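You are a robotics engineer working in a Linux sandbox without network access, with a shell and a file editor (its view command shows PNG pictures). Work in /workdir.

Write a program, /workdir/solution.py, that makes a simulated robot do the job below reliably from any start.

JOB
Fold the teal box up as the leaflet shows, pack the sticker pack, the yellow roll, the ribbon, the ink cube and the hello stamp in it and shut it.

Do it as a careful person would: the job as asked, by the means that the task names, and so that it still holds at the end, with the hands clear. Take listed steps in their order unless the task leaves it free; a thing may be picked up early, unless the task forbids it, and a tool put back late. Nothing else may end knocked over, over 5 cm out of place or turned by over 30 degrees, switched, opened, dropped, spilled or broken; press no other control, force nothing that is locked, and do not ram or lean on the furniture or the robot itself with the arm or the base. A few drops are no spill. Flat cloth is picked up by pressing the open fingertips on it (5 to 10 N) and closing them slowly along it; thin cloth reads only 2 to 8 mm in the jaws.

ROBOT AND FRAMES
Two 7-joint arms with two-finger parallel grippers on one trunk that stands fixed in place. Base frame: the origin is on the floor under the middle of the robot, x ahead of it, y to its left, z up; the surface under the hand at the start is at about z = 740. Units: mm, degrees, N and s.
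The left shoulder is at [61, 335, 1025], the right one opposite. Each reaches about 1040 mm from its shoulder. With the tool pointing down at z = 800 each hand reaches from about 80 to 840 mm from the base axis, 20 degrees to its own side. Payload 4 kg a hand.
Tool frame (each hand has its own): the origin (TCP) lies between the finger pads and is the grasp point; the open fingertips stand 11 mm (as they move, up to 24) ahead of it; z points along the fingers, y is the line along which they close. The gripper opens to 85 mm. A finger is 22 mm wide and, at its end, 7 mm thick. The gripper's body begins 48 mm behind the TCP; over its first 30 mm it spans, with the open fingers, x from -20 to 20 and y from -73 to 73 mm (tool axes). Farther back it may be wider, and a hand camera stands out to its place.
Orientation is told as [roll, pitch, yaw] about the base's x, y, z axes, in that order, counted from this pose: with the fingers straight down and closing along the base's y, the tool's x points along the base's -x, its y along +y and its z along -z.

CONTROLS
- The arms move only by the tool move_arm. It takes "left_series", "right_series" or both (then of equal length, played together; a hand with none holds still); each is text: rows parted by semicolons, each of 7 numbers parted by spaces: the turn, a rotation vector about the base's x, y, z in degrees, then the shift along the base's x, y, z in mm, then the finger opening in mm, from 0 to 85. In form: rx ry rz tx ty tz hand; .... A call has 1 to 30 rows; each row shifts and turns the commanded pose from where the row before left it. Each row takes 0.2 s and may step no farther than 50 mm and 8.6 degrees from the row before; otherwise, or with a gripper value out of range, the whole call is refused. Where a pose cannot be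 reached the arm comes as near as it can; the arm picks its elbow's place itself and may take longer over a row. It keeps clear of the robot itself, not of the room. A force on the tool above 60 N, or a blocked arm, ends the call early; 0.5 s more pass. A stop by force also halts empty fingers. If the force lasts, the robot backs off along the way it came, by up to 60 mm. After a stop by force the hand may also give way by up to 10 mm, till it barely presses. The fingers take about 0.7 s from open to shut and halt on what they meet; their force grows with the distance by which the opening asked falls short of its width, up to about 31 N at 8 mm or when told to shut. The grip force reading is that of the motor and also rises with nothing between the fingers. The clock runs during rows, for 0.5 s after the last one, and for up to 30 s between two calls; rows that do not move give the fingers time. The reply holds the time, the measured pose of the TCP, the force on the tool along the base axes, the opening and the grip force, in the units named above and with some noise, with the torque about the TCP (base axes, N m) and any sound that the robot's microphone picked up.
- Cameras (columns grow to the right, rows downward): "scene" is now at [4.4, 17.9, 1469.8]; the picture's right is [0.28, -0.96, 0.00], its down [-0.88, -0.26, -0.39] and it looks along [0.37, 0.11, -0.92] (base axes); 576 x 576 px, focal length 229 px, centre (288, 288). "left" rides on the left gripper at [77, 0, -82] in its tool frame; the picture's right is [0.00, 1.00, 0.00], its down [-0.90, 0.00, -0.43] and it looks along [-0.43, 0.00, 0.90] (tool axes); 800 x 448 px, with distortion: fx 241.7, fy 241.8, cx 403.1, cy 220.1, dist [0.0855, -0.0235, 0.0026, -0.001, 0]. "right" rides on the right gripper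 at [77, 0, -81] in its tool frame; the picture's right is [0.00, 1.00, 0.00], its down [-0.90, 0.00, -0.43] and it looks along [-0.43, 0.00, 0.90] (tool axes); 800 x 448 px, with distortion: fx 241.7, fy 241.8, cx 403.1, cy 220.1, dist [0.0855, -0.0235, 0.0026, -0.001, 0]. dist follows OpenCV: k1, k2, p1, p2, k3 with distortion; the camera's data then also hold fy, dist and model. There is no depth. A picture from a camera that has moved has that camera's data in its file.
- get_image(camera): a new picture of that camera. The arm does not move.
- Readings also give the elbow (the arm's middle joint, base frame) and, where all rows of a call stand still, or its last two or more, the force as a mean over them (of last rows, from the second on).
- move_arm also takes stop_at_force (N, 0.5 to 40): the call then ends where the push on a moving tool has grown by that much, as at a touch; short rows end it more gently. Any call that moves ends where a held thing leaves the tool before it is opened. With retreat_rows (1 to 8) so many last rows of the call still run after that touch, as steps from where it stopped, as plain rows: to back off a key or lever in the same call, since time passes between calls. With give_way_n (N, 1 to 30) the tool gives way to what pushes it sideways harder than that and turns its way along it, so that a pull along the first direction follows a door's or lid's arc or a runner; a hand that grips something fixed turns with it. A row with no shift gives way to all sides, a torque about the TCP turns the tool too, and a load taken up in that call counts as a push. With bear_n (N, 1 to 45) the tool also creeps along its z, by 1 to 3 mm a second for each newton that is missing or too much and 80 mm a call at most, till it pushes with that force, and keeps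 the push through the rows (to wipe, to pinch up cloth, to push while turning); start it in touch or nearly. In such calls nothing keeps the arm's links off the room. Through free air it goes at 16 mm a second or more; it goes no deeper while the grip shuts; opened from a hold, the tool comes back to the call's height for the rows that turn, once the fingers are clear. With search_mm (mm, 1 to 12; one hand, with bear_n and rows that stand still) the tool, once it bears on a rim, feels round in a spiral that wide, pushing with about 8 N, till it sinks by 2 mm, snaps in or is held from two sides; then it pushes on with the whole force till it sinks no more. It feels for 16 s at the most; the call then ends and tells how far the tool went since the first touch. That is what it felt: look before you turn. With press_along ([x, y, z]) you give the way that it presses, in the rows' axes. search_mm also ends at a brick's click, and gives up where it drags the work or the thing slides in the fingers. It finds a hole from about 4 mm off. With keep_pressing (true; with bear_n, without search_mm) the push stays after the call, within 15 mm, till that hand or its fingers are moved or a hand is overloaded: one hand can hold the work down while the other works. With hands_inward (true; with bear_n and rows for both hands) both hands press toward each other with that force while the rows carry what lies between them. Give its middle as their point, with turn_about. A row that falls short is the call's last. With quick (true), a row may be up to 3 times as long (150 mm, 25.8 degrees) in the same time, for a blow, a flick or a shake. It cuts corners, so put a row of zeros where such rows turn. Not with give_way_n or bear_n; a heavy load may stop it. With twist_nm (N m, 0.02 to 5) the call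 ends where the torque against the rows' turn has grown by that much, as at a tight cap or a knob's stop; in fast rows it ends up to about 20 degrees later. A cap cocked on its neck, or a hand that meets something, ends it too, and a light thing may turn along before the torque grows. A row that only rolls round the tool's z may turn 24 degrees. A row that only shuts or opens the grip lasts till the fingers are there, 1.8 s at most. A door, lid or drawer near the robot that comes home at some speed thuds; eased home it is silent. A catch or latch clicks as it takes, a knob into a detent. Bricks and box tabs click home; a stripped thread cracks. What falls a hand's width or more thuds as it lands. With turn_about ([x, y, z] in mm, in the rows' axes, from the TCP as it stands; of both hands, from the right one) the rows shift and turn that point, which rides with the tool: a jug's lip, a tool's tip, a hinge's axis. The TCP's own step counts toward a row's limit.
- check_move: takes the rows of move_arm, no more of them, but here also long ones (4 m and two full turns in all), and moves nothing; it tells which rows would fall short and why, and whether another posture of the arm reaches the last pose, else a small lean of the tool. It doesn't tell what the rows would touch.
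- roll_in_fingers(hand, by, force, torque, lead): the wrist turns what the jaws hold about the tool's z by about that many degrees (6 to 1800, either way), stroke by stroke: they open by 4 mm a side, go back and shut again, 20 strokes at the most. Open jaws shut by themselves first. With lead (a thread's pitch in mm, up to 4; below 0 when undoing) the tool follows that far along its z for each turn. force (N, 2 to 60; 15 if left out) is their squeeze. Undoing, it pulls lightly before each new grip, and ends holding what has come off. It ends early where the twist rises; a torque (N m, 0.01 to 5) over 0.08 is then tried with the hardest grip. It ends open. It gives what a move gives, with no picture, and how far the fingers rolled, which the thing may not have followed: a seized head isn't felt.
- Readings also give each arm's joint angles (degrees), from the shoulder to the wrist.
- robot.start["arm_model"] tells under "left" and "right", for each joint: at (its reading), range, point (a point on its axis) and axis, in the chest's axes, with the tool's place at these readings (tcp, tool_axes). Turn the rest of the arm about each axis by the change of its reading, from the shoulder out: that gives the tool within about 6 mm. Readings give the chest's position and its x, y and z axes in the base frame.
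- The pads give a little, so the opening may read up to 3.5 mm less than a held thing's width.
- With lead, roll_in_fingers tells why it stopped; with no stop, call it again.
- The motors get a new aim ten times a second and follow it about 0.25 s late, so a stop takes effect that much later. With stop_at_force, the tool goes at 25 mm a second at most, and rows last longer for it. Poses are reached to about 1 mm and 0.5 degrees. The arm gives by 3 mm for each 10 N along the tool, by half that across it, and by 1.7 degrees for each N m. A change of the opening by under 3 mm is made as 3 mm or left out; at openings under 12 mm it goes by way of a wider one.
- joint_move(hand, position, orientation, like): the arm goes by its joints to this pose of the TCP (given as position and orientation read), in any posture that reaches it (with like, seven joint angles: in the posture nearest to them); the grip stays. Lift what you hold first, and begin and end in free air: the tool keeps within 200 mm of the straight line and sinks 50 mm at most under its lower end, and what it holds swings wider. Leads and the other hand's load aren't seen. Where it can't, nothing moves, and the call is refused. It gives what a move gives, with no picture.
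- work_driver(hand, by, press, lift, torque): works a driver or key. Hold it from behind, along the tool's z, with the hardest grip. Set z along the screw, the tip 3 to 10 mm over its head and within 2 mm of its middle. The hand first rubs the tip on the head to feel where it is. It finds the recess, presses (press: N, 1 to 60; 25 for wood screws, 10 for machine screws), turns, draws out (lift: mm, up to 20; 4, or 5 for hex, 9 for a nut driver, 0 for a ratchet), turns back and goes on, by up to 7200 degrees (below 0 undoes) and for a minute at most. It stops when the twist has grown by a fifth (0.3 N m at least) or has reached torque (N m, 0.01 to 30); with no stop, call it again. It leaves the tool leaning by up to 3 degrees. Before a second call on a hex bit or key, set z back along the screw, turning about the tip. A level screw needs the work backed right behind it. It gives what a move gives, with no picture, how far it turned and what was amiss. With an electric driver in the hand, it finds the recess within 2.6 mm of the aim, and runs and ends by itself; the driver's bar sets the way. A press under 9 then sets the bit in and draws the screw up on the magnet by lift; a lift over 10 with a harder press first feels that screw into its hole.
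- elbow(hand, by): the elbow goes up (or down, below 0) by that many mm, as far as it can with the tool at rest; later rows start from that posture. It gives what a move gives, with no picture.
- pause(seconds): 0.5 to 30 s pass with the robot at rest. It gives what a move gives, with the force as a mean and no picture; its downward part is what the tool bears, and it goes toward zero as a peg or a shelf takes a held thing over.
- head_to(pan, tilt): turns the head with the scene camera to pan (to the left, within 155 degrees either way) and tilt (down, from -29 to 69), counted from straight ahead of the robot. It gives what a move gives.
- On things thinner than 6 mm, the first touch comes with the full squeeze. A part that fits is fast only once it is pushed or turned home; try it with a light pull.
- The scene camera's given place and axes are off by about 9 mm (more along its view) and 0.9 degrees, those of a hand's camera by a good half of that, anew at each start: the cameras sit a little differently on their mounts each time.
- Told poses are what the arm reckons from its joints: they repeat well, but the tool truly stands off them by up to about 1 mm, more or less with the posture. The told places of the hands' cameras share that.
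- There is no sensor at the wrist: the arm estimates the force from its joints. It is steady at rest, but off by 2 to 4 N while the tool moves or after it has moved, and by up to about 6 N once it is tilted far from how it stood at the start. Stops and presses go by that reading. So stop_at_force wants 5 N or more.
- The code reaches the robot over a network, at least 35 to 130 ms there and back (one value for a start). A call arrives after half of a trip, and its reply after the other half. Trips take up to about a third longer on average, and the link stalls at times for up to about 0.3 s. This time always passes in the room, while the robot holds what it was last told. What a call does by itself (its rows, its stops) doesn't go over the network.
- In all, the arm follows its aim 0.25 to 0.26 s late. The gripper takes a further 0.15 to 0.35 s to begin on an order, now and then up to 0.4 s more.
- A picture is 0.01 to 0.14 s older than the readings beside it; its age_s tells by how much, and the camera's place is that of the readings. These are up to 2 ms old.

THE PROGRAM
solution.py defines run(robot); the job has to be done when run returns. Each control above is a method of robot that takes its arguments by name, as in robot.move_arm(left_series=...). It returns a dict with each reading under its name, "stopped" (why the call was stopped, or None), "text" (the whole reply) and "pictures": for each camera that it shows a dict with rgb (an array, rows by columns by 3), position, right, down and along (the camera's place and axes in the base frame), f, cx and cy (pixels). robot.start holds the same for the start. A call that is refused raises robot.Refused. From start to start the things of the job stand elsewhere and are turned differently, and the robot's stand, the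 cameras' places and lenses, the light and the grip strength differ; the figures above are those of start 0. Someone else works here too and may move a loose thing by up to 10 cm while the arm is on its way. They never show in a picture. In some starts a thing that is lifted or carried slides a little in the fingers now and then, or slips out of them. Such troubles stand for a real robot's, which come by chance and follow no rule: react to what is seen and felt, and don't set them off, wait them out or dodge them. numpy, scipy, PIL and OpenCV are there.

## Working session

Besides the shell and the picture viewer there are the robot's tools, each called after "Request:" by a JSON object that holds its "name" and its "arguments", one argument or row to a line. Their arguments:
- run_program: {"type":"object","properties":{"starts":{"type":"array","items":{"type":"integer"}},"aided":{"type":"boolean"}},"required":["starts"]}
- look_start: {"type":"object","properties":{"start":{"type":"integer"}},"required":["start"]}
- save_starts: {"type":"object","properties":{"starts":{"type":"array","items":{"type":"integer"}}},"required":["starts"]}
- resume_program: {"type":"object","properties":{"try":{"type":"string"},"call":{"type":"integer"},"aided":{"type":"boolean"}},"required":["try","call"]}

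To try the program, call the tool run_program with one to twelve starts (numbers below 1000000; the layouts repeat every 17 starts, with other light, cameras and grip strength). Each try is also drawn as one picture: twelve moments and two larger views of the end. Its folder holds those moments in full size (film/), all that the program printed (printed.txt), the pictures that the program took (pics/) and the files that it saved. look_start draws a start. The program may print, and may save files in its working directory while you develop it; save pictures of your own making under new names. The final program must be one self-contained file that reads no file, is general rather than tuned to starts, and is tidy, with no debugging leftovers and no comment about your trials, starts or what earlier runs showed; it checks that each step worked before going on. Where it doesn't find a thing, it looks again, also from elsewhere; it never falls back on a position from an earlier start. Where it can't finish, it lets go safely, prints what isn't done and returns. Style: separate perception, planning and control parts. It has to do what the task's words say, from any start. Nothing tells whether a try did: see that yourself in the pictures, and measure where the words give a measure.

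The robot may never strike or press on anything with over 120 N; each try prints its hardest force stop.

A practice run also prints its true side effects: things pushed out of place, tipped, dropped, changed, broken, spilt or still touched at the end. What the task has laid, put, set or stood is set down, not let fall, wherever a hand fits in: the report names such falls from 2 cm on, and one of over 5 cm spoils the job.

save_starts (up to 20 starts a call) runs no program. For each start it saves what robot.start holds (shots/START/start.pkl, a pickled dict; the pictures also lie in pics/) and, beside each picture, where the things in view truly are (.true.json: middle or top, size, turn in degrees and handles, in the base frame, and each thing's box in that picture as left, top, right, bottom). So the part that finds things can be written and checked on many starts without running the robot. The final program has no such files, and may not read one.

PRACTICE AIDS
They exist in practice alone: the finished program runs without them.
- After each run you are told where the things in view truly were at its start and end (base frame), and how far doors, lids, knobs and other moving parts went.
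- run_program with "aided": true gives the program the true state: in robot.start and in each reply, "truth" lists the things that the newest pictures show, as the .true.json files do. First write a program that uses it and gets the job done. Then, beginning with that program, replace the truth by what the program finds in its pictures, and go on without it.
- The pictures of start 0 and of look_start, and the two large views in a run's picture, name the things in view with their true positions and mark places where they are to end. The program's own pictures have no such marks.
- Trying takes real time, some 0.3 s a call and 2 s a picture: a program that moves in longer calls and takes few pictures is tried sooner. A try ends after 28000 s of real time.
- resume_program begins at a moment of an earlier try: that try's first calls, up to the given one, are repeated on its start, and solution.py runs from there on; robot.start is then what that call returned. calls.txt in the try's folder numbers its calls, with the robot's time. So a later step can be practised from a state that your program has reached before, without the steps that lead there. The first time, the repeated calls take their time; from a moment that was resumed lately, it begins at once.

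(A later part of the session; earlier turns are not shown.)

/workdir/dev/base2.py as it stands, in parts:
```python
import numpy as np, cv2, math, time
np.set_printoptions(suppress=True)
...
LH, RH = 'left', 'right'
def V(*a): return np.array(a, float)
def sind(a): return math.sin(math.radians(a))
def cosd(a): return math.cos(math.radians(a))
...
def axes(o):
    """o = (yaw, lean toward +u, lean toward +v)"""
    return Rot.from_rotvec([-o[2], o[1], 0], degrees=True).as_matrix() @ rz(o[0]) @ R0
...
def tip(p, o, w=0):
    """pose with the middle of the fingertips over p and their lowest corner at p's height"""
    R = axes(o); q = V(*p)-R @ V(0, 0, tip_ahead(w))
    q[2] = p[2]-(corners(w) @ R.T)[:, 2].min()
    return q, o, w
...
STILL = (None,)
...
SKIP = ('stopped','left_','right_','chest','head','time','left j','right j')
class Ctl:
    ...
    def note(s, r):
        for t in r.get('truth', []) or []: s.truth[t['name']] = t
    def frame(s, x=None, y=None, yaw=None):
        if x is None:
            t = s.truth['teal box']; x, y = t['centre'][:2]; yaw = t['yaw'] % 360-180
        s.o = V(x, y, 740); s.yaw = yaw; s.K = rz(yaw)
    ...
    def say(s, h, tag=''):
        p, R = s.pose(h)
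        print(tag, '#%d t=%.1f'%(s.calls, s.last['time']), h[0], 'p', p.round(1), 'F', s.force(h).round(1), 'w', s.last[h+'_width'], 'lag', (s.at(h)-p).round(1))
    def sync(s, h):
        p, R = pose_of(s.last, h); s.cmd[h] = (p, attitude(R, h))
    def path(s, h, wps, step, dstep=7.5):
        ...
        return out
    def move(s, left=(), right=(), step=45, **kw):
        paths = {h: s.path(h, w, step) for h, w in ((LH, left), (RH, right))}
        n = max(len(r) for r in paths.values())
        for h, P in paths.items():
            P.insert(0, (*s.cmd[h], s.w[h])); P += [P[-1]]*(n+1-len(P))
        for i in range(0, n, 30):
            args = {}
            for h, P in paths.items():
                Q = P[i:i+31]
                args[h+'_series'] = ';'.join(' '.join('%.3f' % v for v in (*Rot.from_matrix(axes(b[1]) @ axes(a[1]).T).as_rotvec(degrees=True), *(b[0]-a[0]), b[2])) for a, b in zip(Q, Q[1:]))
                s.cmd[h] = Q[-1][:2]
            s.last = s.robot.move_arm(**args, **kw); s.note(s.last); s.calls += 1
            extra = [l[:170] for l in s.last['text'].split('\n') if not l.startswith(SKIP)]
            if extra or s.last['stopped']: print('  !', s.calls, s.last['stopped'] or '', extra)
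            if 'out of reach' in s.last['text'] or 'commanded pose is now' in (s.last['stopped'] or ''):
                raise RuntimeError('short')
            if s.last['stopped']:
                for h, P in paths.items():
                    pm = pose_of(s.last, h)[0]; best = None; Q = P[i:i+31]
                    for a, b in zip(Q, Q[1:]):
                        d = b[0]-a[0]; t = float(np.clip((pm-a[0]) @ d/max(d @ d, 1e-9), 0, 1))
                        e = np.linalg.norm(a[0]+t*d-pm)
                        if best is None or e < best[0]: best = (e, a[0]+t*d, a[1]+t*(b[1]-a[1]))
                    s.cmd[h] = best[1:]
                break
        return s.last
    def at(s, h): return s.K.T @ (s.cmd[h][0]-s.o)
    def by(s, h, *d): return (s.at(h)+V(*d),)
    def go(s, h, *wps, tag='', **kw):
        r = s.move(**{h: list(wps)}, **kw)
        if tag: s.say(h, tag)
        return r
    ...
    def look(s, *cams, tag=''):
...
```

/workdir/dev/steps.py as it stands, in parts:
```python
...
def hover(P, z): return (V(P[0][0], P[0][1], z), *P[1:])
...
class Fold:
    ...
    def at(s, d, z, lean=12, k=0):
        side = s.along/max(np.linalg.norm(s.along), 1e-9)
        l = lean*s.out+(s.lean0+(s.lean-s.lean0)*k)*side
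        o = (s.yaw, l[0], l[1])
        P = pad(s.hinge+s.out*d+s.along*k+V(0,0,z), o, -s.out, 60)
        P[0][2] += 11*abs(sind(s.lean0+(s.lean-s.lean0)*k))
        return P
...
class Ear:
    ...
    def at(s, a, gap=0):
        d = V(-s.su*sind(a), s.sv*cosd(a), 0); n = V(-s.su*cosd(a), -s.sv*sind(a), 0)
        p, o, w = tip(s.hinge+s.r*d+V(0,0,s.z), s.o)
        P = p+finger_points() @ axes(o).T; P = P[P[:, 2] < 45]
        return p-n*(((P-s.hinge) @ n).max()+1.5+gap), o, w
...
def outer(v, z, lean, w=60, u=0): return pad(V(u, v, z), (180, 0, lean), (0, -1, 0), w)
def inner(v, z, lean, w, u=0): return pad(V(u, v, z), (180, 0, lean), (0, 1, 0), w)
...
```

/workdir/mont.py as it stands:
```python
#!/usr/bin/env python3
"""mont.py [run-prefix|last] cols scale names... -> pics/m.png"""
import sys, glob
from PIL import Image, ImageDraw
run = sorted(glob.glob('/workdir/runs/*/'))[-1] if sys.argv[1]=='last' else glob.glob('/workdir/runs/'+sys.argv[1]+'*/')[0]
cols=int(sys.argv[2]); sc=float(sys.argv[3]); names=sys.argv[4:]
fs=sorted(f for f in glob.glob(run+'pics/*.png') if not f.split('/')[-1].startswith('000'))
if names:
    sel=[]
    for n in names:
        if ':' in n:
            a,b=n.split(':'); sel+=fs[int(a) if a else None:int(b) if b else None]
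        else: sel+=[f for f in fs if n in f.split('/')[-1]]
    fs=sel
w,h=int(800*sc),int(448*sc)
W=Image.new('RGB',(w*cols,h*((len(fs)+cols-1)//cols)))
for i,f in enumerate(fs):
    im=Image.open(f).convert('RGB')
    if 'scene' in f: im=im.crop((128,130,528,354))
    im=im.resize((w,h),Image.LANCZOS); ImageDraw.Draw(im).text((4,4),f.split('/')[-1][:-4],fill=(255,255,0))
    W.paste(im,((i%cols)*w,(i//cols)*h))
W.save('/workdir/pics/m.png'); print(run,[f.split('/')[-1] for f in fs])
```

```bash
cd /workdir; tail -3 runs/028*/calls.txt; cat >> dev/steps.py <<'EOF'
def chain3(a, b, c, s, off=1.5):
    e = lambda x: V(cosd(x), sind(x))
    return V(81, 1.5)+45.5*e(a)+7*e(a+b)+s*e(a+b+c)+off*e(a+b+c-90)
def roller(a, b, c, lean, w, s=24, gap=0):
    v, z = chain3(a, b, c, s, 1.5+gap+7*max(0, sind(180-lean-a-b-c)))
    return inner(v, z, lean, w)
def roll(c, look=False):
    h, g = LH, RH
    S = roller(40, 30, 2, 20, 45, gap=8)
    c.go(h, (V(*c.at(h)[:2], 125),), hover(S, 125), S)
    for k in ((55,42,8,20,45), (68,55,10,20,45), (80,68,11,20,45), (88,82,12,20,45), (90,92,15,15,40), (90,92,30,8,32), (90,92,45,0,28), (90,90,60,0,24)):
        c.go(h, roller(*k), *[STILL]*2*look, step=8, tag='roll%s' % (k,))
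        if look and k[1] > 60: c.look(g)
    for w in (18, 13, 8):
        c.go(h, outer(83, 20, 0, w), STILL, STILL, STILL, step=4, tag='w%d' % w)
        if look: c.look(g)
    c.go(h, (None, None, 25), STILL, STILL, c.by(h, 0, 0, 60))
    c.look(g, h)
EOF
cat > dev/e9.py <<'EOF'
def run(robot):
    c = Ctl(robot); c.frame(411, -232, -1)
    roll(c, True)
EOF
cat dev/base2.py dev/steps.py dev/e9.py > solution.py
```

```text
86 170.7 s get_image
87 174.4 s move_arm
88 174.5 s get_image
```

Request:
{"name": "resume_program", "arguments": {
  "try": "028_start14",
  "call": 88,
  "aided": true
}}

```text
start 14: the program crashed; ended at 190 s after 14 calls; force stops 0; side effects: order is still touched; order front is still touched; order inner is still touched; picture: runs/029_start14/film.png
truly, at the start (base frame, mm): teal box middle [493.0, -213.0, 741.0], turned 179.0 degrees; sticker pack middle [442.0, 82.0, 748.0], turned -137.0 degrees; teal box inside top [493.0, -215.0, 743.0], turned 179.0 degrees; yellow roll middle [559.0, 100.0, 751.0], turned 87.0 degrees; ribbon middle [347.0, 65.0, 749.0], turned 105.0 degrees; ink cube middle [412.0, 184.0, 749.0], turned 37.0 degrees; hello stamp middle [506.0, 185.0, 750.0], turned -159.0 degrees; black thumb nut middle [550.0, 400.0, 867.0], turned -90.0 degrees; white drive gear middle [550.0, 400.0, 853.0], turned -90.0 degrees; orange collar middle [550.0, 400.0, 841.0], turned -90.0 degrees; new roller middle [500.0, 280.0, 754.0], turned -90.0 degrees; ball bearing middle [550.0, 400.0, 829.0], turned -90.0 degrees; brass sleeve middle [550.0, 400.0, 815.0], turned -90.0 degrees; green guide wheel middle [550.0, 400.0, 801.0], turned -90.0 degrees; worn roller middle [550.0, 400.0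, 782.0], turned -90.0 degrees; teal box front wall middle [494.0, -109.0, 741.0], turned to -0.0 degrees (shut 90.0, open 0.0)
truly, at the end (base frame, mm): teal box middle [411.0, -232.0, 741.0], turned 179.0 degrees; sticker pack middle [442.0, 82.0, 748.0], turned -137.0 degrees; teal box inside top [411.0, -234.0, 743.0], turned 179.0 degrees; yellow roll middle [559.0, 100.0, 751.0], turned 87.0 degrees; ribbon middle [347.0, 65.0, 749.0], turned 105.0 degrees; ink cube middle [412.0, 184.0, 749.0], turned 37.0 degrees; hello stamp middle [506.0, 185.0, 750.0], turned -159.0 degrees; teal box wall top middle [412.0, -155.0, 786.0], turned to 97.1 degrees (shut 90.0, open 0.0); teal box inner wall middle [412.0, -174.0, 771.0], turned to 34.1 degrees (shut 90.0, open 0.0); teal box front wall middle [412.0, -151.0, 764.0], turned to 90.5 degrees (shut 90.0, open 0.0); teal box back wall middle [409.0, -336.0, 742.0], turned to 0.2 degrees (shut 90.0, open 0.0); teal box left back ear middle [471.0, -319.0, 764.0], turned to 73.2 degrees (shut 90.0, open 0.0); teal box left front ear middle [470.0, -156.0, 764.0], turned to 91.0 degrees (shut 90.0, open 0.0); teal box right front ear middle [355.0, -154.0, 764.0], turned to 91.8 degrees (shut 90.0, open 0.0); teal box right back ear middle [348.0, -316.0, 764.0], turned to 75.4 degrees (shut 90.0, open 0.0); teal box left side middle [497.0, -234.0, 764.0], turned to 90.5 degrees (shut 90.0, open 0.0)
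truly, parts that move: teal box front wall turns from 90 (shut) to 0 (open) degrees: -0 at the start, -0 to 91.5 on the way, 90.5 at the end; teal box right back ear turns from 90 (shut) to 0 (open) degrees: 75.5 at the start, 75.4 to 75.5 on the way, 75.4 at the end; teal box wall top turns from 90 (shut) to 0 (open) degrees: -0 at the start, -0 to 98.2 on the way, 97.1 at the end; teal box inner wall turns from 90 (shut) to 0 (open) degrees: -0 at the start, -1.5 to 34.2 on the way, 34.1 at the end; teal box back wall turns from 90 (shut) to 0 (open) degrees: 0 at the start, 0 to 0.3 on the way, 0.2 at the end; teal box right side turns from 90 (shut) to 0 (open) degrees: 80.7 at the start, 80.7 to 82.2 on the way, 82.1 at the end; teal box left side turns from 90 (shut) to 0 (open) degrees: 80.8 at the start, 80.5 to 90.5 on the way, 90.5 at the end; teal box right front ear turns from 90 (shut) to 0 (open) degrees: -28.9 at the start, -28.9 to 158.8 on the way, 91.8 at the end
roll(55, 42, 8, 20, 45) #2 t=178.3 l p [  0.5 135.7  83.6] F [-0.2  1.8  1.9] w 45.6 lag [-0.5 -0.1  0.1]
roll(68, 55, 10, 20, 45) #3 t=180.1 l p [  0.6 110.2  83.3] F [-0.5  2.5 -0.2] w 45.2 lag [-0.6 -0.3 -0.1]
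roll(80, 68, 11, 20, 45) #4 t=181.8 l p [ 0.4 89.5 75.1] F [-1.2  1.7  4.1] w 45.6 lag [-0.4  0.3 -2.1]
LOOK #5 120s  box=411,-232,741/179/0 front=90.5 inner=6.7 Fbe=73.2 Ffe=97.6 Fside=80.7 Nbe=75.4 Nfe=96.4 top=50.7
roll(88, 82, 12, 20, 45) #6 t=183.3 l p [ 0.3 78.1 67.9] F [-1.7  1.   9.2] w 47.2 lag [-0.3  2.2 -6.1]
LOOK #7 123s  box=411,-232,741/179/0 front=91.5 inner=18.1 Fbe=73.2 Ffe=99.4 Fside=82.6 Nbe=75.4 Nfe=99.7 top=56.3
roll(90, 92, 15, 15, 40) #8 t=184.7 l p [ 0.2 74.5 63.1] F [-0.6  1.7  7.8] w 41.6 lag [-0.2  1.3 -5.2]
LOOK #9 127s  box=411,-232,741/179/0 front=90.9 inner=21.1 Fbe=73.2 Ffe=98.0 Fside=86.6 Nbe=75.4 Nfe=98.3 top=72.8
roll(90, 92, 30, 8, 32) #10 t=186.0 l p [ 0.6 70.6 60.3] F [-0.4  1.9  6.1] w 31.6 lag [-0.6  1.4 -3.9]
LOOK #11 131s  box=411,-232,741/179/0 front=90.7 inner=18.8 Fbe=73.2 Ffe=93.8 Fside=89.5 Nbe=75.4 Nfe=94.1 top=91.6
roll(90, 92, 45, 0, 28) #12 t=188.0 l p [ 0.6 69.1 59.4] F [0.1 1.4 7.3] w 27.2 lag [-0.6  1.4 -5.3]
LOOK #13 136s  box=411,-232,741/179/0 front=90.6 inner=21.1 Fbe=73.2 Ffe=92.7 Fside=90.5 Nbe=75.4 Nfe=93.0 top=98.2
  ! 14 stopped in row 3 (left hand): the held thing left the tool; the commanded pose is now the measured one []
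Traceback (most recent call last):
  File "solution.py", line 247, in run
    roll(c, True)
    ~~~~^^^^^^^^^
  File "solution.py", line 238, in roll
    c.go(h, roller(*k), *[STILL]*2*look, step=8, tag='roll%s' % (k,))
    ~~~~^^^^^^^^^^^^^^^^^^^^^^^^^^^^^^^^^^^^^^^^^^^^^^^^^^^^^^^^^^^^^
  File "solution.py", line 111, in go
    r = s.move(**{h: list(wps)}, **kw)
  File "solution.py", line 97, in move
    raise RuntimeError('short')
RuntimeError: short
```

```bash
cd /workdir; python3 - <<'EOF'
s=open('dev/base2.py').read()
a=s.index("    def move(s, left"); b=s.index("    def at(s, h)")
s=s[:a]+'''    def move(s, left=(), right=(), step=45, **kw):
        paths = {h: s.path(h, w, step) for h, w in ((LH, left), (RH, right))}
        n = max(len(r) for r in paths.values())
        for h, P in paths.items():
            P += [P[-1] if P else (*s.cmd[h], s.w[h])]*(n-len(P))
        i = 0
        while i < n:
            args = {}
            for h, P in paths.items():
                Q = [s.cmd[h]]+P[i:i+30]
                args[h+'_series'] = ';'.join(' '.join('%.3f' % v for v in (*Rot.from_matrix(axes(b[1]) @ axes(a[1]).T).as_rotvec(degrees=True), *(b[0]-a[0]), b[2])) for a, b in zip(Q, Q[1:]))
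                s.cmd[h] = Q[-1][:2]
            s.last = s.robot.move_arm(**args, **kw); s.note(s.last); s.calls += 1
            stop = s.last['stopped'] or ''
            extra = [l[:170] for l in s.last['text'].split('\\n') if not l.startswith(SKIP)]
            if extra or stop: print('  !', s.calls, stop, extra)
            if 'out of reach' in s.last['text']: raise RuntimeError('short')
            if 'held thing left' in stop:
                row = int(re.search(r'row (\\d+)', stop).group(1))
                for h in paths: s.sync(h); s.say(h, 'after stop')
                i += row-1
                continue
            if stop:
                for h in paths: s.sync(h)
                break
            i += 30
        return s.last
'''+s[b:]
s=s.replace("import numpy as np, cv2, math, time","import numpy as np, cv2, math, time, re")
open('dev/base2.py','w').write(s)
EOF
cat > dev/e9.py <<'EOF'
def run(robot):
    c = Ctl(robot); c.frame(411, -232, -1)
    h, g = LH, RH
    c.say(g); c.say(h)
    for w in (22, 17, 12, 7):
        c.go(h, outer(83, 20, 0, w), STILL, STILL, STILL, step=4, tag='w%d' % w)
        c.look(g)
    c.go(h, (None, None, 25), STILL, STILL, c.by(h, 0, 0, 60))
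    c.look(g, h)
EOF
cat dev/base2.py dev/steps.py dev/e9.py > solution.py
```

```text
(no output)
```

Request:
{"name": "resume_program", "arguments": {
  "try": "029_start14",
  "call": 102,
  "aided": true
}}

```text
start 14: the program ran to its end; ended at 202 s after 12 calls; force stops 0; side effects: order is still touched; picture: runs/030_start14/film.png
truly, at the start (base frame, mm): teal box middle [493.0, -213.0, 741.0], turned 179.0 degrees; sticker pack middle [442.0, 82.0, 748.0], turned -137.0 degrees; teal box inside top [493.0, -215.0, 743.0], turned 179.0 degrees; yellow roll middle [559.0, 100.0, 751.0], turned 87.0 degrees; ribbon middle [347.0, 65.0, 749.0], turned 105.0 degrees; ink cube middle [412.0, 184.0, 749.0], turned 37.0 degrees; hello stamp middle [506.0, 185.0, 750.0], turned -159.0 degrees; black thumb nut middle [550.0, 400.0, 867.0], turned -90.0 degrees; white drive gear middle [550.0, 400.0, 853.0], turned -90.0 degrees; orange collar middle [550.0, 400.0, 841.0], turned -90.0 degrees; new roller middle [500.0, 280.0, 754.0], turned -90.0 degrees; ball bearing middle [550.0, 400.0, 829.0], turned -90.0 degrees; brass sleeve middle [550.0, 400.0, 815.0], turned -90.0 degrees; green guide wheel middle [550.0, 400.0, 801.0], turned -90.0 degrees; worn roller middle [550.0, 400.0, 782.0], turned -90.0 degrees; teal box front wall middle [494.0, -109.0, 741.0], turned to -0.0 degrees (shut 90.0, open 0.0)
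truly, at the end (base frame, mm): teal box middle [410.0, -226.0, 741.0], turned 179.0 degrees; sticker pack middle [442.0, 82.0, 748.0], turned -137.0 degrees; teal box inside top [410.0, -227.0, 743.0], turned 179.0 degrees; yellow roll middle [559.0, 100.0, 751.0], turned 87.0 degrees; ribbon middle [347.0, 65.0, 749.0], turned 105.0 degrees; ink cube middle [412.0, 184.0, 749.0], turned 37.0 degrees; hello stamp middle [506.0, 185.0, 750.0], turned -159.0 degrees; teal box back wall middle [409.0, -330.0, 741.0], turned to 0.0 degrees (shut 90.0, open 0.0); teal box inner wall middle [411.0, -136.0, 797.0], turned to 33.8 degrees (shut 90.0, open 0.0); teal box left back ear middle [473.0, -312.0, 766.0], turned to 73.2 degrees (shut 90.0, open 0.0); teal box right back ear middle [345.0, -309.0, 766.0], turned to 75.3 degrees (shut 90.0, open 0.0); teal box wall top middle [411.0, -117.0, 780.0], turned to 57.2 degrees (shut 90.0, open 0.0); teal box front wall middle [411.0, -130.0, 759.0], turned to 51.8 degrees (shut 90.0, open 0.0); teal box left front ear middle [471.0, -145.0, 766.0], turned to 83.9 degrees (shut 90.0, open 0.0); teal box right front ear middle [352.0, -146.0, 766.0], turned to 89.0 degrees (shut 90.0, open 0.0); teal box left side middle [498.0, -227.0, 764.0], turned to 85.7 degrees (shut 90.0, open 0.0)
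truly, parts that move: teal box front wall turns from 90 (shut) to 0 (open) degrees: -0 at the start, -0 to 91.5 on the way, 51.8 at the end; teal box inner wall turns from 90 (shut) to 0 (open) degrees: 1.4 at the start, 1.4 to 62.1 on the way, 33.8 at the end; teal box wall top turns from 90 (shut) to 0 (open) degrees: 30 at the start, 30 to 98.6 on the way, 57.2 at the end; teal box back wall turns from 90 (shut) to 0 (open) degrees: 0.3 at the start, 0 to 0.3 on the way, 0 at the end; teal box left back ear turns from 90 (shut) to 0 (open) degrees: 73.3 at the start, 73.2 to 73.3 on the way, 73.2 at the end; teal box right back ear turns from 90 (shut) to 0 (open) degrees: 75.4 at the start, 75.3 to 75.4 on the way, 75.3 at the end; teal box left front ear turns from 90 (shut) to 0 (open) degrees: 83 at the start, 83 to 99.4 on the way, 83.9 at the end; teal box right front ear turns from 90 (shut) to 0 (open) degrees: 89.9 at the start, 89 to 99.7 on the way, 89 at the end
 #0 t=190.3 r p [  1.6 -61.9  25. ] F [-1.6 -1.8  3.5] w 0.0 lag [0. 0. 0.]
 #0 t=190.3 l p [ 0.5 70.3 55. ] F [1.5 0.8 1.2] w 25.2 lag [0. 0. 0.]
  ! 1 stopped in row 3 (left hand): the held thing left the tool; the commanded pose is now the measured one []
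after stop #1 t=191.6 l p [ 0.6 71.7 53.7] F [0.3 0.2 0.4] w 22.0 lag [0. 0. 0.]
after stop #1 t=191.6 r p [  1.4 -61.8  25.3] F [-1.  -0.6  0.7] w 0.0 lag [0. 0. 0.]
w22 #2 t=193.0 l p [ 1.1 71.5 50.6] F [-0.9  3.7 10.4] w 22.0 lag [-1.1  0.5 -6.4]
LOOK #3 36s  box=411,-232,741/179/0 front=90.6 inner=47.0 Fbe=73.2 Ffe=90.0 Fside=90.5 Nbe=75.4 Nfe=90.4 top=98.6
w17 #4 t=195.2 l p [ 1.2 73.2 48.7] F [-0.1  1.6  7.7] w 18.8 lag [-1.2  1.3 -4.3]
LOOK #5 41s  box=411,-232,741/179/0 front=90.3 inner=57.4 Fbe=73.2 Ffe=89.8 Fside=90.5 Nbe=75.4 Nfe=89.8 top=98.0
w12 #6 t=197.2 l p [ 0.9 75.1 49. ] F [-0.8  0.4  7.2] w 17.6 lag [-0.9  1.9 -4.5]
LOOK #7 46s  box=411,-232,741/179/0 front=88.6 inner=61.6 Fbe=73.2 Ffe=89.5 Fside=90.5 Nbe=75.4 Nfe=89.5 top=96.8
w7 #8 t=198.8 l p [ 1.  76.  49.2] F [ 0.6 -2.5  5.7] w 17.6 lag [-1.   3.5 -4.7]
LOOK #9 50s  box=410,-231,741/179/0 front=88.6 inner=62.1 Fbe=73.2 Ffe=89.5 Fside=90.4 Nbe=75.4 Nfe=89.5 top=96.4
LOOK #12 57s  box=410,-226,741/179/0 front=51.8 inner=33.8 Fbe=73.2 Ffe=83.9 Fside=85.7 Nbe=75.3 Nfe=89.0 top=57.2
```

```bash
cd /workdir; ./mont.py last 2 1 0:6
```

```text
/workdir/runs/030_start14/ ['133_right.png', '136_right.png', '138_right.png', '140_right.png', '142_right.png', '143_left.png']
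```

View /workdir/pics/m.png

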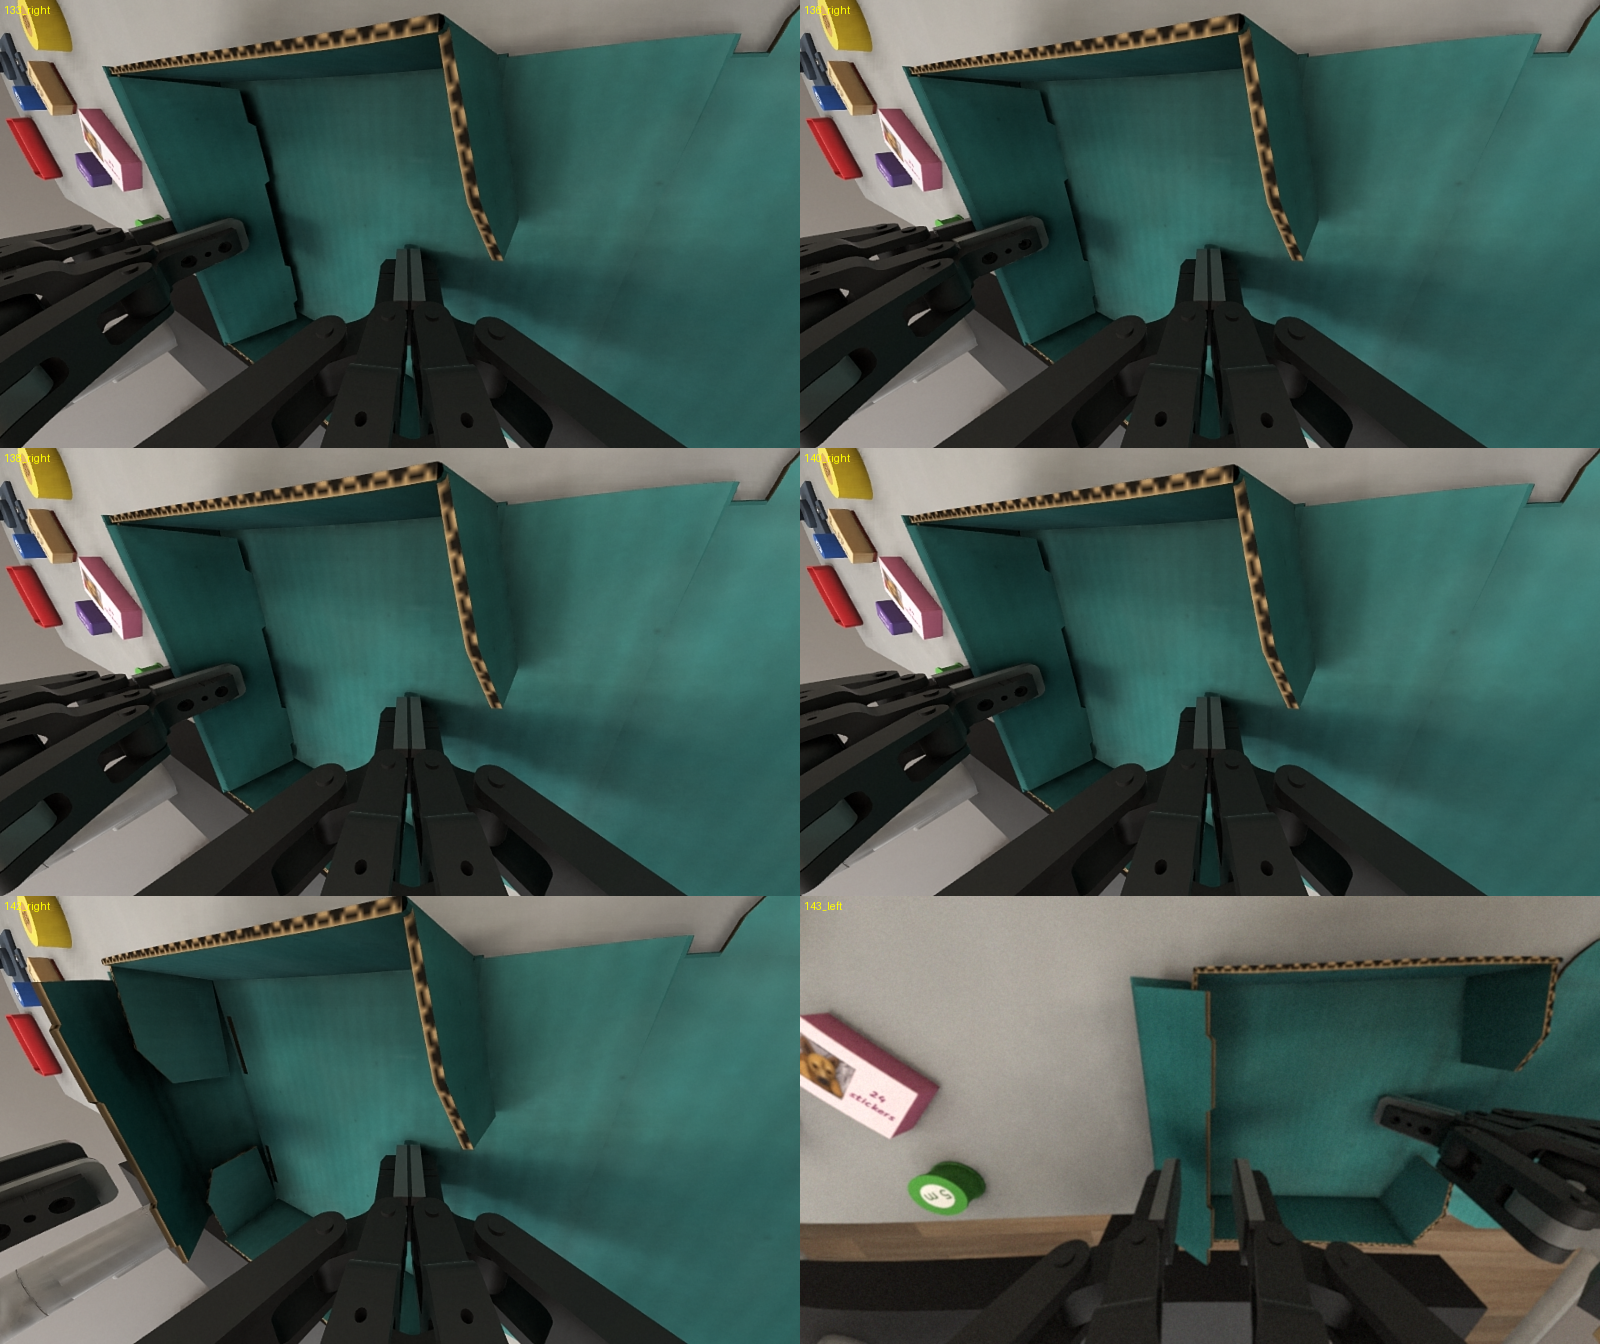

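```bash
cd /workdir; python3 - <<'EOF'
s=open('dev/steps.py').read()
a=s.index("def roll(c, look")
s=s[:a]+'''def roll(c, look=False):
    h, g = LH, RH
    S = roller(40, 30, 2, 20, 48, gap=8)
    c.go(h, (V(*c.at(h)[:2], 125),), hover(S, 125), S)
    c.go(h, *[roller(*k) for k in ((55,42,8,20,48,25), (68,55,10,20,48,26), (80,68,11,20,48,28), (88,80,15,18,48,30), (90,92,18,12,45,32))], step=8, tag='over')
    for v, z in ((42, 26), (47, 18), (53, 12)):
        c.go(h, inner(v, z, 0, 83-v), STILL, STILL, step=5, tag='down%d' % z)
        if look: c.look(g)
    for w in (24, 18, 12, 6):
        c.go(h, outer(83, 11, 0, w), STILL, STILL, STILL, step=4, tag='w%d' % w)
        print(c.last['left_gripper_force'])
        if look: c.look(g)
    c.go(h, (None, None, 25), STILL, STILL, c.by(h, 0, 0, 60))
    c.look(g, h)
'''
open('dev/steps.py','w').write(s)
EOF
cat > dev/e9.py <<'EOF'
def run(robot):
    c = Ctl(robot); c.frame(411, -232, -1)
    roll(c, True)
EOF
cat dev/base2.py dev/steps.py dev/e9.py > solution.py
```

```text
(no output)
```

Request:
{"name": "resume_program", "arguments": {
  "try": "028_start14",
  "call": 88,
  "aided": true
}}

```text
start 14: the program ran to its end; ended at 196 s after 20 calls; force stops 0; side effects: order is still touched; picture: runs/031_start14/film.png
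truly, at the start (base frame, mm): teal box middle [493.0, -213.0, 741.0], turned 179.0 degrees; sticker pack middle [442.0, 82.0, 748.0], turned -137.0 degrees; teal box inside top [493.0, -215.0, 743.0], turned 179.0 degrees; yellow roll middle [559.0, 100.0, 751.0], turned 87.0 degrees; ribbon middle [347.0, 65.0, 749.0], turned 105.0 degrees; ink cube middle [412.0, 184.0, 749.0], turned 37.0 degrees; hello stamp middle [506.0, 185.0, 750.0], turned -159.0 degrees; black thumb nut middle [550.0, 400.0, 867.0], turned -90.0 degrees; white drive gear middle [550.0, 400.0, 853.0], turned -90.0 degrees; orange collar middle [550.0, 400.0, 841.0], turned -90.0 degrees; new roller middle [500.0, 280.0, 754.0], turned -90.0 degrees; ball bearing middle [550.0, 400.0, 829.0], turned -90.0 degrees; brass sleeve middle [550.0, 400.0, 815.0], turned -90.0 degrees; green guide wheel middle [550.0, 400.0, 801.0], turned -90.0 degrees; worn roller middle [550.0, 400.0, 782.0], turned -90.0 degrees; teal box front wall middle [494.0, -109.0, 741.0], turned to -0.0 degrees (shut 90.0, open 0.0)
truly, at the end (base frame, mm): teal box middle [411.0, -231.0, 741.0], turned 179.0 degrees; sticker pack middle [442.0, 82.0, 748.0], turned -137.0 degrees; teal box inside top [411.0, -233.0, 743.0], turned 179.0 degrees; yellow roll middle [559.0, 100.0, 751.0], turned 87.0 degrees; ribbon middle [347.0, 65.0, 749.0], turned 105.0 degrees; ink cube middle [412.0, 184.0, 749.0], turned 37.0 degrees; hello stamp middle [506.0, 185.0, 750.0], turned -159.0 degrees; teal box inner wall middle [413.0, -144.0, 791.0], turned to 52.0 degrees (shut 90.0, open 0.0); teal box back wall middle [409.0, -336.0, 742.0], turned to 0.1 degrees (shut 90.0, open 0.0); teal box wall top middle [413.0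, -122.0, 780.0], turned to 56.1 degrees (shut 90.0, open 0.0); teal box left back ear middle [473.0, -318.0, 766.0], turned to 73.2 degrees (shut 90.0, open 0.0); teal box right back ear middle [346.0, -315.0, 765.0], turned to 75.4 degrees (shut 90.0, open 0.0); teal box front wall middle [413.0, -135.0, 759.0], turned to 51.1 degrees (shut 90.0, open 0.0); teal box left front ear middle [472.0, -151.0, 766.0], turned to 83.8 degrees (shut 90.0, open 0.0); teal box right front ear middle [353.0, -151.0, 766.0], turned to 88.7 degrees (shut 90.0, open 0.0); teal box left side middle [499.0, -233.0, 764.0], turned to 85.7 degrees (shut 90.0, open 0.0)
truly, parts that move: teal box front wall turns from 90 (shut) to 0 (open) degrees: -0 at the start, -0 to 90.8 on the way, 51.1 at the end; teal box inner wall turns from 90 (shut) to 0 (open) degrees: 1.4 at the start, 1.4 to 94.1 on the way, 52 at the end; teal box wall top turns from 90 (shut) to 0 (open) degrees: 30 at the start, 30 to 98 on the way, 56.1 at the end; teal box back wall turns from 90 (shut) to 0 (open) degrees: 0.3 at the start, 0.1 to 0.3 on the way, 0.1 at the end; teal box left back ear turns from 90 (shut) to 0 (open) degrees: 73.3 at the start, 73.2 to 73.3 on the way, 73.2 at the end; teal box right back ear turns from 90 (shut) to 0 (open) degrees: 75.4 at the start, 75.4 to 75.4 on the way, 75.4 at the end; teal box left front ear turns from 90 (shut) to 0 (open) degrees: 83 at the start, 83 to 96.6 on the way, 83.8 at the end; teal box right front ear turns from 90 (shut) to 0 (open) degrees: 89.9 at the start, 88.7 to 97.2 on the way, 88.7 at the end
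over #2 t=180.6 l p [ 0.5 67.6 57.9] F [-1.4  0.3  5.6] w 47.2 lag [-0.5  2.4 -3.9]
down26 #3 t=182.0 l p [ 0.9 63.  52.7] F [-1.9  3.8  8.3] w 42.8 lag [-0.9 -0.5 -4.2]
LOOK #4 18s  box=411,-232,741/179/0 front=90.7 inner=18.4 Fbe=73.2 Ffe=93.3 Fside=90.6 Nbe=75.4 Nfe=93.5 top=98.0
  ! 5 stopped in row 4 (left hand): the held thing left the tool; the commanded pose is now the measured one []
after stop #5 t=184.4 l p [ 0.6 64.6 41.8] F [0.3 0.7 1.2] w 36.4 lag [0. 0. 0.]
after stop #5 t=184.4 r p [  1.3 -62.   25. ] F [-1.2 -0.5  2.8] w 0.0 lag [0. 0. 0.]
down18 #6 t=185.2 l p [ 0.6 64.6 41.8] F [-0.1  1.1  2.7] w 36.4 lag [-0.6  0.4 -0.7]
LOOK #7 26s  box=411,-232,741/179/0 front=89.8 inner=38.4 Fbe=73.2 Ffe=89.6 Fside=90.0 Nbe=75.4 Nfe=91.4 top=96.3
down12 #8 t=186.8 l p [ 0.4 68.6 39.4] F [-2.4  4.   8.3] w 28.0 lag [-0.4 -0.6 -3.7]
LOOK #9 31s  box=411,-232,741/179/0 front=90.1 inner=49.9 Fbe=73.2 Ffe=89.7 Fside=90.0 Nbe=75.4 Nfe=91.2 top=97.8
w24 #10 t=188.3 l p [ 0.5 70.9 37.2] F [-0.   1.1  4.7] w 23.6 lag [-0.5  0.1 -2.1]
4.9
LOOK #11 36s  box=411,-232,741/179/0 front=90.0 inner=58.6 Fbe=73.2 Ffe=89.6 Fside=90.0 Nbe=75.4 Nfe=90.3 top=97.4
w18 #12 t=190.4 l p [ 0.6 72.3 37.5] F [ 0.6 -2.6  2.8] w 22.0 lag [-0.6  1.7 -2.1]
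16.7
LOOK #13 42s  box=411,-232,741/179/0 front=88.6 inner=63.1 Fbe=73.2 Ffe=89.5 Fside=89.9 Nbe=75.4 Nfe=89.5 top=95.7
w12 #14 t=191.9 l p [ 0.9 74.2 37.9] F [ 0.3 -2.6  4. ] w 19.6 lag [-0.9  2.8 -2.4]
25.2
LOOK #15 47s  box=411,-232,741/179/0 front=88.5 inner=76.0 Fbe=73.2 Ffe=89.5 Fside=89.5 Nbe=75.4 Nfe=89.5 top=87.0
w6 #16 t=193.4 l p [ 0.6 76.7 38.2] F [ 1.9 -3.9  4.6] w 15.6 lag [-0.6  3.3 -2.8]
27.4
LOOK #17 53s  box=411,-231,741/179/0 front=88.8 inner=94.1 Fbe=73.2 Ffe=89.5 Fside=89.3 Nbe=75.4 Nfe=89.5 top=75.6
LOOK #20 61s  box=411,-231,741/179/0 front=51.1 inner=52.0 Fbe=73.2 Ffe=83.8 Fside=85.8 Nbe=75.4 Nfe=88.7 top=56.1
```

```bash
cd /workdir; cat > dev/e9.py <<'EOF'
def run(robot):
    c = Ctl(robot); c.frame(411, -232, -1)
    h, g = LH, RH
    c.cmd[h] = (c.cmd[h][0]+V(-0.4, -0.6, -3.7), c.cmd[h][1])
    c.go(h, outer(83, 8, 0, 25), STILL, STILL, step=4, tag='low')
    c.look(g)
    for w in (18, 14, 10, 0, 0):
        c.go(h, outer(83, 9, 0, w), *[STILL]*6, step=4, tag='w%d' % w)
        print(c.last['left_gripper_force'])
        c.look(g)
    c.go(h, (None, None, 25), STILL, STILL, c.by(h, 0, 0, 60))
    c.look(g)
EOF
cat dev/base2.py dev/steps.py dev/e9.py > solution.py; sed -n 94,99p runs/031*/calls.txt
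```

```text
94 185.2 s move_arm
95 185.3 s get_image
96 186.8 s move_arm
97 186.9 s get_image
98 188.3 s move_arm
99 188.4 s get_image
```

Request:
{"name": "resume_program", "arguments": {
  "try": "031_start14",
  "call": 97,
  "aided": true
}}

```text
start 14: the program ran to its end; ended at 203 s after 15 calls; force stops 0; side effects: order is still touched; picture: runs/032_start14/film.png
truly, at the start (base frame, mm): teal box middle [493.0, -213.0, 741.0], turned 179.0 degrees; sticker pack middle [442.0, 82.0, 748.0], turned -137.0 degrees; teal box inside top [493.0, -215.0, 743.0], turned 179.0 degrees; yellow roll middle [559.0, 100.0, 751.0], turned 87.0 degrees; ribbon middle [347.0, 65.0, 749.0], turned 105.0 degrees; ink cube middle [412.0, 184.0, 749.0], turned 37.0 degrees; hello stamp middle [506.0, 185.0, 750.0], turned -159.0 degrees; black thumb nut middle [550.0, 400.0, 867.0], turned -90.0 degrees; white drive gear middle [550.0, 400.0, 853.0], turned -90.0 degrees; orange collar middle [550.0, 400.0, 841.0], turned -90.0 degrees; new roller middle [500.0, 280.0, 754.0], turned -90.0 degrees; ball bearing middle [550.0, 400.0, 829.0], turned -90.0 degrees; brass sleeve middle [550.0, 400.0, 815.0], turned -90.0 degrees; green guide wheel middle [550.0, 400.0, 801.0], turned -90.0 degrees; worn roller middle [550.0, 400.0, 782.0], turned -90.0 degrees; teal box front wall middle [494.0, -109.0, 741.0], turned to -0.0 degrees (shut 90.0, open 0.0)
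truly, at the end (base frame, mm): teal box middle [410.0, -229.0, 741.0], turned 179.0 degrees; sticker pack middle [442.0, 82.0, 748.0], turned -137.0 degrees; teal box inside top [410.0, -231.0, 743.0], turned 179.0 degrees; yellow roll middle [559.0, 100.0, 751.0], turned 87.0 degrees; ribbon middle [347.0, 65.0, 749.0], turned 105.0 degrees; ink cube middle [412.0, 184.0, 749.0], turned 37.0 degrees; hello stamp middle [506.0, 185.0, 750.0], turned -159.0 degrees; teal box wall top middle [411.0, -151.0, 787.0], turned to 75.9 degrees (shut 90.0, open 0.0); teal box back wall middle [409.0, -334.0, 741.0], turned to 0.0 degrees (shut 90.0, open 0.0); teal box left back ear middle [472.0, -316.0, 765.0], turned to 73.2 degrees (shut 90.0, open 0.0); teal box inner wall middle [411.0, -155.0, 766.0], turned to 102.9 degrees (shut 90.0, open 0.0); teal box right back ear middle [346.0, -313.0, 765.0], turned to 75.3 degrees (shut 90.0, open 0.0); teal box front wall middle [411.0, -148.0, 764.0], turned to 89.5 degrees (shut 90.0, open 0.0); teal box left front ear middle [470.0, -152.0, 765.0], turned to 89.6 degrees (shut 90.0, open 0.0); teal box right front ear middle [353.0, -150.0, 765.0], turned to 89.6 degrees (shut 90.0, open 0.0); teal box left side middle [497.0, -231.0, 764.0], turned to 88.5 degrees (shut 90.0, open 0.0)
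truly, parts that move: teal box front wall turns from 90 (shut) to 0 (open) degrees: -0 at the start, -0 to 90.8 on the way, 89.5 at the end; teal box inner wall turns from 90 (shut) to 0 (open) degrees: 1.4 at the start, 1.4 to 108.5 on the way, 102.9 at the end; teal box wall top turns from 90 (shut) to 0 (open) degrees: 30 at the start, 30 to 98 on the way, 75.9 at the end; teal box back wall turns from 90 (shut) to 0 (open) degrees: 0.3 at the start, 0 to 0.3 on the way, 0 at the end; teal box left back ear turns from 90 (shut) to 0 (open) degrees: 73.3 at the start, 73.2 to 73.3 on the way, 73.2 at the end; teal box right back ear turns from 90 (shut) to 0 (open) degrees: 75.4 at the start, 75.3 to 75.4 on the way, 75.3 at the end; teal box left front ear turns from 90 (shut) to 0 (open) degrees: 83 at the start, 83 to 96.6 on the way, 89.6 at the end; teal box right front ear turns from 90 (shut) to 0 (open) degrees: 89.9 at the start, 89.5 to 97.2 on the way, 89.6 at the end
  ! 1 stopped in row 4 (left hand): the held thing left the tool; the commanded pose is now the measured one []
after stop #1 t=188.6 l p [ 1.2 70.2 35. ] F [0.1 0.9 2.2] w 24.8 lag [0. 0. 0.]
after stop #1 t=188.6 r p [  1.5 -62.1  25.3] F [-1.  -0.8  0.6] w 0.0 lag [0. 0. 0.]
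low #2 t=189.4 l p [ 0.9 70.3 34.8] F [1.1 1.4 4.8] w 24.8 lag [-0.9  0.2 -2.7]
LOOK #3 38s  box=411,-232,741/179/0 front=90.2 inner=57.9 Fbe=73.2 Ffe=89.7 Fside=90.0 Nbe=75.4 Nfe=89.9 top=97.8
w18 #4 t=191.6 l p [ 0.2 72.4 35.1] F [0.7 0.8 3.2] w 22.0 lag [-0.2  1.6 -1.7]
17.0
LOOK #5 46s  box=411,-232,741/179/0 front=88.6 inner=66.9 Fbe=73.2 Ffe=89.5 Fside=89.9 Nbe=75.4 Nfe=89.5 top=93.0
w14 #6 t=193.7 l p [-0.1 74.1 35.6] F [ 0.9 -0.2  4.6] w 19.6 lag [ 0.1  1.9 -2.1]
24.6
LOOK #7 54s  box=410,-232,741/179/0 front=88.5 inner=79.2 Fbe=73.2 Ffe=89.5 Fside=89.7 Nbe=75.4 Nfe=89.5 top=84.9
w10 #8 t=195.9 l p [-0.3 77.8 36.6] F [-0.6  1.7  6.1] w 13.6 lag [ 0.3  0.2 -3.1]
15.6
LOOK #9 62s  box=410,-231,741/179/0 front=89.3 inner=101.9 Fbe=73.2 Ffe=89.5 Fside=88.2 Nbe=75.4 Nfe=89.5 top=71.4
w0 #10 t=198.2 l p [-0.5 80.5 36.3] F [ 0.  -2.6  6. ] w 9.2 lag [ 0.5  2.5 -3.1]
28.2
LOOK #11 70s  box=410,-230,741/179/0 front=89.9 inner=108.5 Fbe=73.2 Ffe=89.6 Fside=88.3 Nbe=75.3 Nfe=89.6 top=71.7
w0 #12 t=200.4 l p [-0.5 80.5 36.2] F [ 0.7 -3.1  4.6] w 9.2 lag [ 0.5  2.5 -3. ]
29.3
LOOK #13 78s  box=410,-230,741/179/0 front=89.9 inner=108.0 Fbe=73.2 Ffe=89.6 Fside=88.4 Nbe=75.3 Nfe=89.6 top=72.2
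LOOK #15 87s  box=410,-229,741/179/0 front=89.5 inner=102.9 Fbe=73.2 Ffe=89.6 Fside=88.5 Nbe=75.3 Nfe=89.6 top=75.9
```

```bash
cd /workdir; cat > dev/e9.py <<'EOF'
def run(robot):
    c = Ctl(robot); c.frame(410, -229, -1)
    h, g = LH, RH
    c.go(h, tip((0, 76, 62), (180,0,0)), STILL, STILL, STILL)
    for z in (46, 42, 38, 34):
        c.go(h, tip((0, 76, z), (180,0,0)), STILL, STILL, step=4, tag='z%d' % z)
        print(c.last['text'][-200:] if z == 34 else '')
        c.look(g)
    c.go(h, tip((0, 76, 80), (180,0,0)))
    c.look(g, h)
EOF
cat dev/base2.py dev/steps.py dev/e9.py > solution.py; tail -1 runs/032*/calls.txt
```

```text
112 203.3 s get_image
```

Request:
{"name": "resume_program", "arguments": {
  "try": "032_start14",
  "call": 112,
  "aided": true
}}

```text
start 14: the program ran to its end; ended at 212 s after 12 calls; force stops 0; side effects: order is still touched; picture: runs/033_start14/film.png
truly, at the start (base frame, mm): teal box middle [493.0, -213.0, 741.0], turned 179.0 degrees; sticker pack middle [442.0, 82.0, 748.0], turned -137.0 degrees; teal box inside top [493.0, -215.0, 743.0], turned 179.0 degrees; yellow roll middle [559.0, 100.0, 751.0], turned 87.0 degrees; ribbon middle [347.0, 65.0, 749.0], turned 105.0 degrees; ink cube middle [412.0, 184.0, 749.0], turned 37.0 degrees; hello stamp middle [506.0, 185.0, 750.0], turned -159.0 degrees; black thumb nut middle [550.0, 400.0, 867.0], turned -90.0 degrees; white drive gear middle [550.0, 400.0, 853.0], turned -90.0 degrees; orange collar middle [550.0, 400.0, 841.0], turned -90.0 degrees; new roller middle [500.0, 280.0, 754.0], turned -90.0 degrees; ball bearing middle [550.0, 400.0, 829.0], turned -90.0 degrees; brass sleeve middle [550.0, 400.0, 815.0],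 turned -90.0 degrees; green guide wheel middle [550.0, 400.0, 801.0], turned -90.0 degrees; worn roller middle [550.0, 400.0, 782.0], turned -90.0 degrees; teal box front wall middle [494.0, -109.0, 741.0], turned to -0.0 degrees (shut 90.0, open 0.0)
truly, at the end (base frame, mm): teal box middle [410.0, -230.0, 741.0], turned 179.0 degrees; sticker pack middle [442.0, 82.0, 748.0], turned -137.0 degrees; teal box inside top [410.0, -231.0, 743.0], turned 179.0 degrees; yellow roll middle [559.0, 100.0, 751.0], turned 87.0 degrees; ribbon middle [347.0, 65.0, 749.0], turned 105.0 degrees; ink cube middle [412.0, 184.0, 749.0], turned 37.0 degrees; hello stamp middle [506.0, 185.0, 750.0], turned -159.0 degrees; teal box back wall middle [409.0, -334.0, 741.0], turned to 0.0 degrees (shut 90.0, open 0.0); teal box wall top middle [411.0, -151.0, 787.0], turned to 85.7 degrees (shut 90.0, open 0.0); teal box left back ear middle [471.0, -316.0, 764.0], turned to 73.2 degrees (shut 90.0, open 0.0); teal box right back ear middle [347.0, -313.0, 764.0], turned to 75.3 degrees (shut 90.0, open 0.0); teal box inner wall middle [411.0, -155.0, 765.0], turned to 93.4 degrees (shut 90.0, open 0.0); teal box front wall middle [411.0, -148.0, 764.0], turned to 89.4 degrees (shut 90.0, open 0.0); teal box left front ear middle [469.0, -152.0, 765.0], turned to 89.6 degrees (shut 90.0, open 0.0); teal box left side middle [497.0, -231.0, 764.0], turned to 89.0 degrees (shut 90.0, open 0.0); teal box right side middle [323.0, -228.0, 764.0], turned to 89.0 degrees (shut 90.0, open 0.0)
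truly, parts that move: teal box front wall turns from 90 (shut) to 0 (open) degrees: -0 at the start, -0 to 90.6 on the way, 89.4 at the end; teal box wall top turns from 90 (shut) to 0 (open) degrees: 97.8 at the start, 71.4 to 97.8 on the way, 85.7 at the end; teal box inner wall turns from 90 (shut) to 0 (open) degrees: 49.9 at the start, 49.9 to 108.5 on the way, 93.4 at the end; teal box back wall turns from 90 (shut) to 0 (open) degrees: 0.2 at the start, 0 to 0.2 on the way, 0 at the end; teal box left front ear turns from 90 (shut) to 0 (open) degrees: 89.7 at the start, 89.5 to 90.9 on the way, 89.6 at the end; teal box left back ear turns from 90 (shut) to 0 (open) degrees: 73.2 at the start, 73.2 to 73.2 on the way, 73.2 at the end; teal box right back ear turns from 90 (shut) to 0 (open) degrees: 75.4 at the start, 75.3 to 75.4 on the way, 75.3 at the end; teal box left side turns from 90 (shut) to 0 (open) degrees: 90 at the start, 88.2 to 90 on the way, 89 at the end
  ! 2  ['heard: click, click']
z46 #2 t=206.6 l p [-0.1 75.3 72.9] F [-0.   1.4  4.1] w 0.0 lag [ 0.1  0.7 -2.7]

LOOK #3 52s  box=410,-229,741/179/0 front=89.4 inner=98.3 Fbe=73.2 Ffe=89.6 Fside=88.7 Nbe=75.3 Nside=88.7 top=80.7
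z42 #4 t=207.9 l p [-0.2 75.  72.7] F [-1.3  3.  10.9] w 0.0 lag [ 0.2  1.  -6.5]

LOOK #5 57s  box=410,-230,741/179/0 front=89.9 inner=98.2 Fbe=73.2 Ffe=90.0 Fside=88.7 Nbe=75.3 Nside=88.7 top=80.8
z38 #6 t=209.3 l p [-0.1 74.4 72.5] F [-2.7  3.5 14.7] w 0.0 lag [  0.1   1.6 -10.3]

LOOK #7 62s  box=410,-230,741/179/0 front=90.6 inner=98.0 Fbe=73.2 Ffe=90.9 Fside=88.8 Nbe=75.3 Nside=88.8 top=81.0
z34 #8 t=210.7 l p [ 0.  74.2 72.1] F [-4.4  5.1 21.3] w 0.0 lag [ -0.    1.8 -13.9]
ints allow a turn about the tool's z of: [260.0, -230.0]
chest position: [-0.6, 0.3, 1024.7]
chest axes: [[1.0, 0.0, 0.0004], [0.0, 1.0, -0.0002], [-0.0004, 0.0002, 1.0]]
head pan, tilt: [-11.4, 59.0]
LOOK #9 67s  box=410,-230,741/179/0 front=90.6 inner=94.1 Fbe=73.2 Ffe=90.8 Fside=89.0 Nbe=75.3 Nside=89.0 top=84.9
LOOK #12 74s  box=410,-230,741/179/0 front=89.4 inner=93.4 Fbe=73.2 Ffe=89.6 Fside=89.0 Nbe=75.3 Nside=89.0 top=85.7
```

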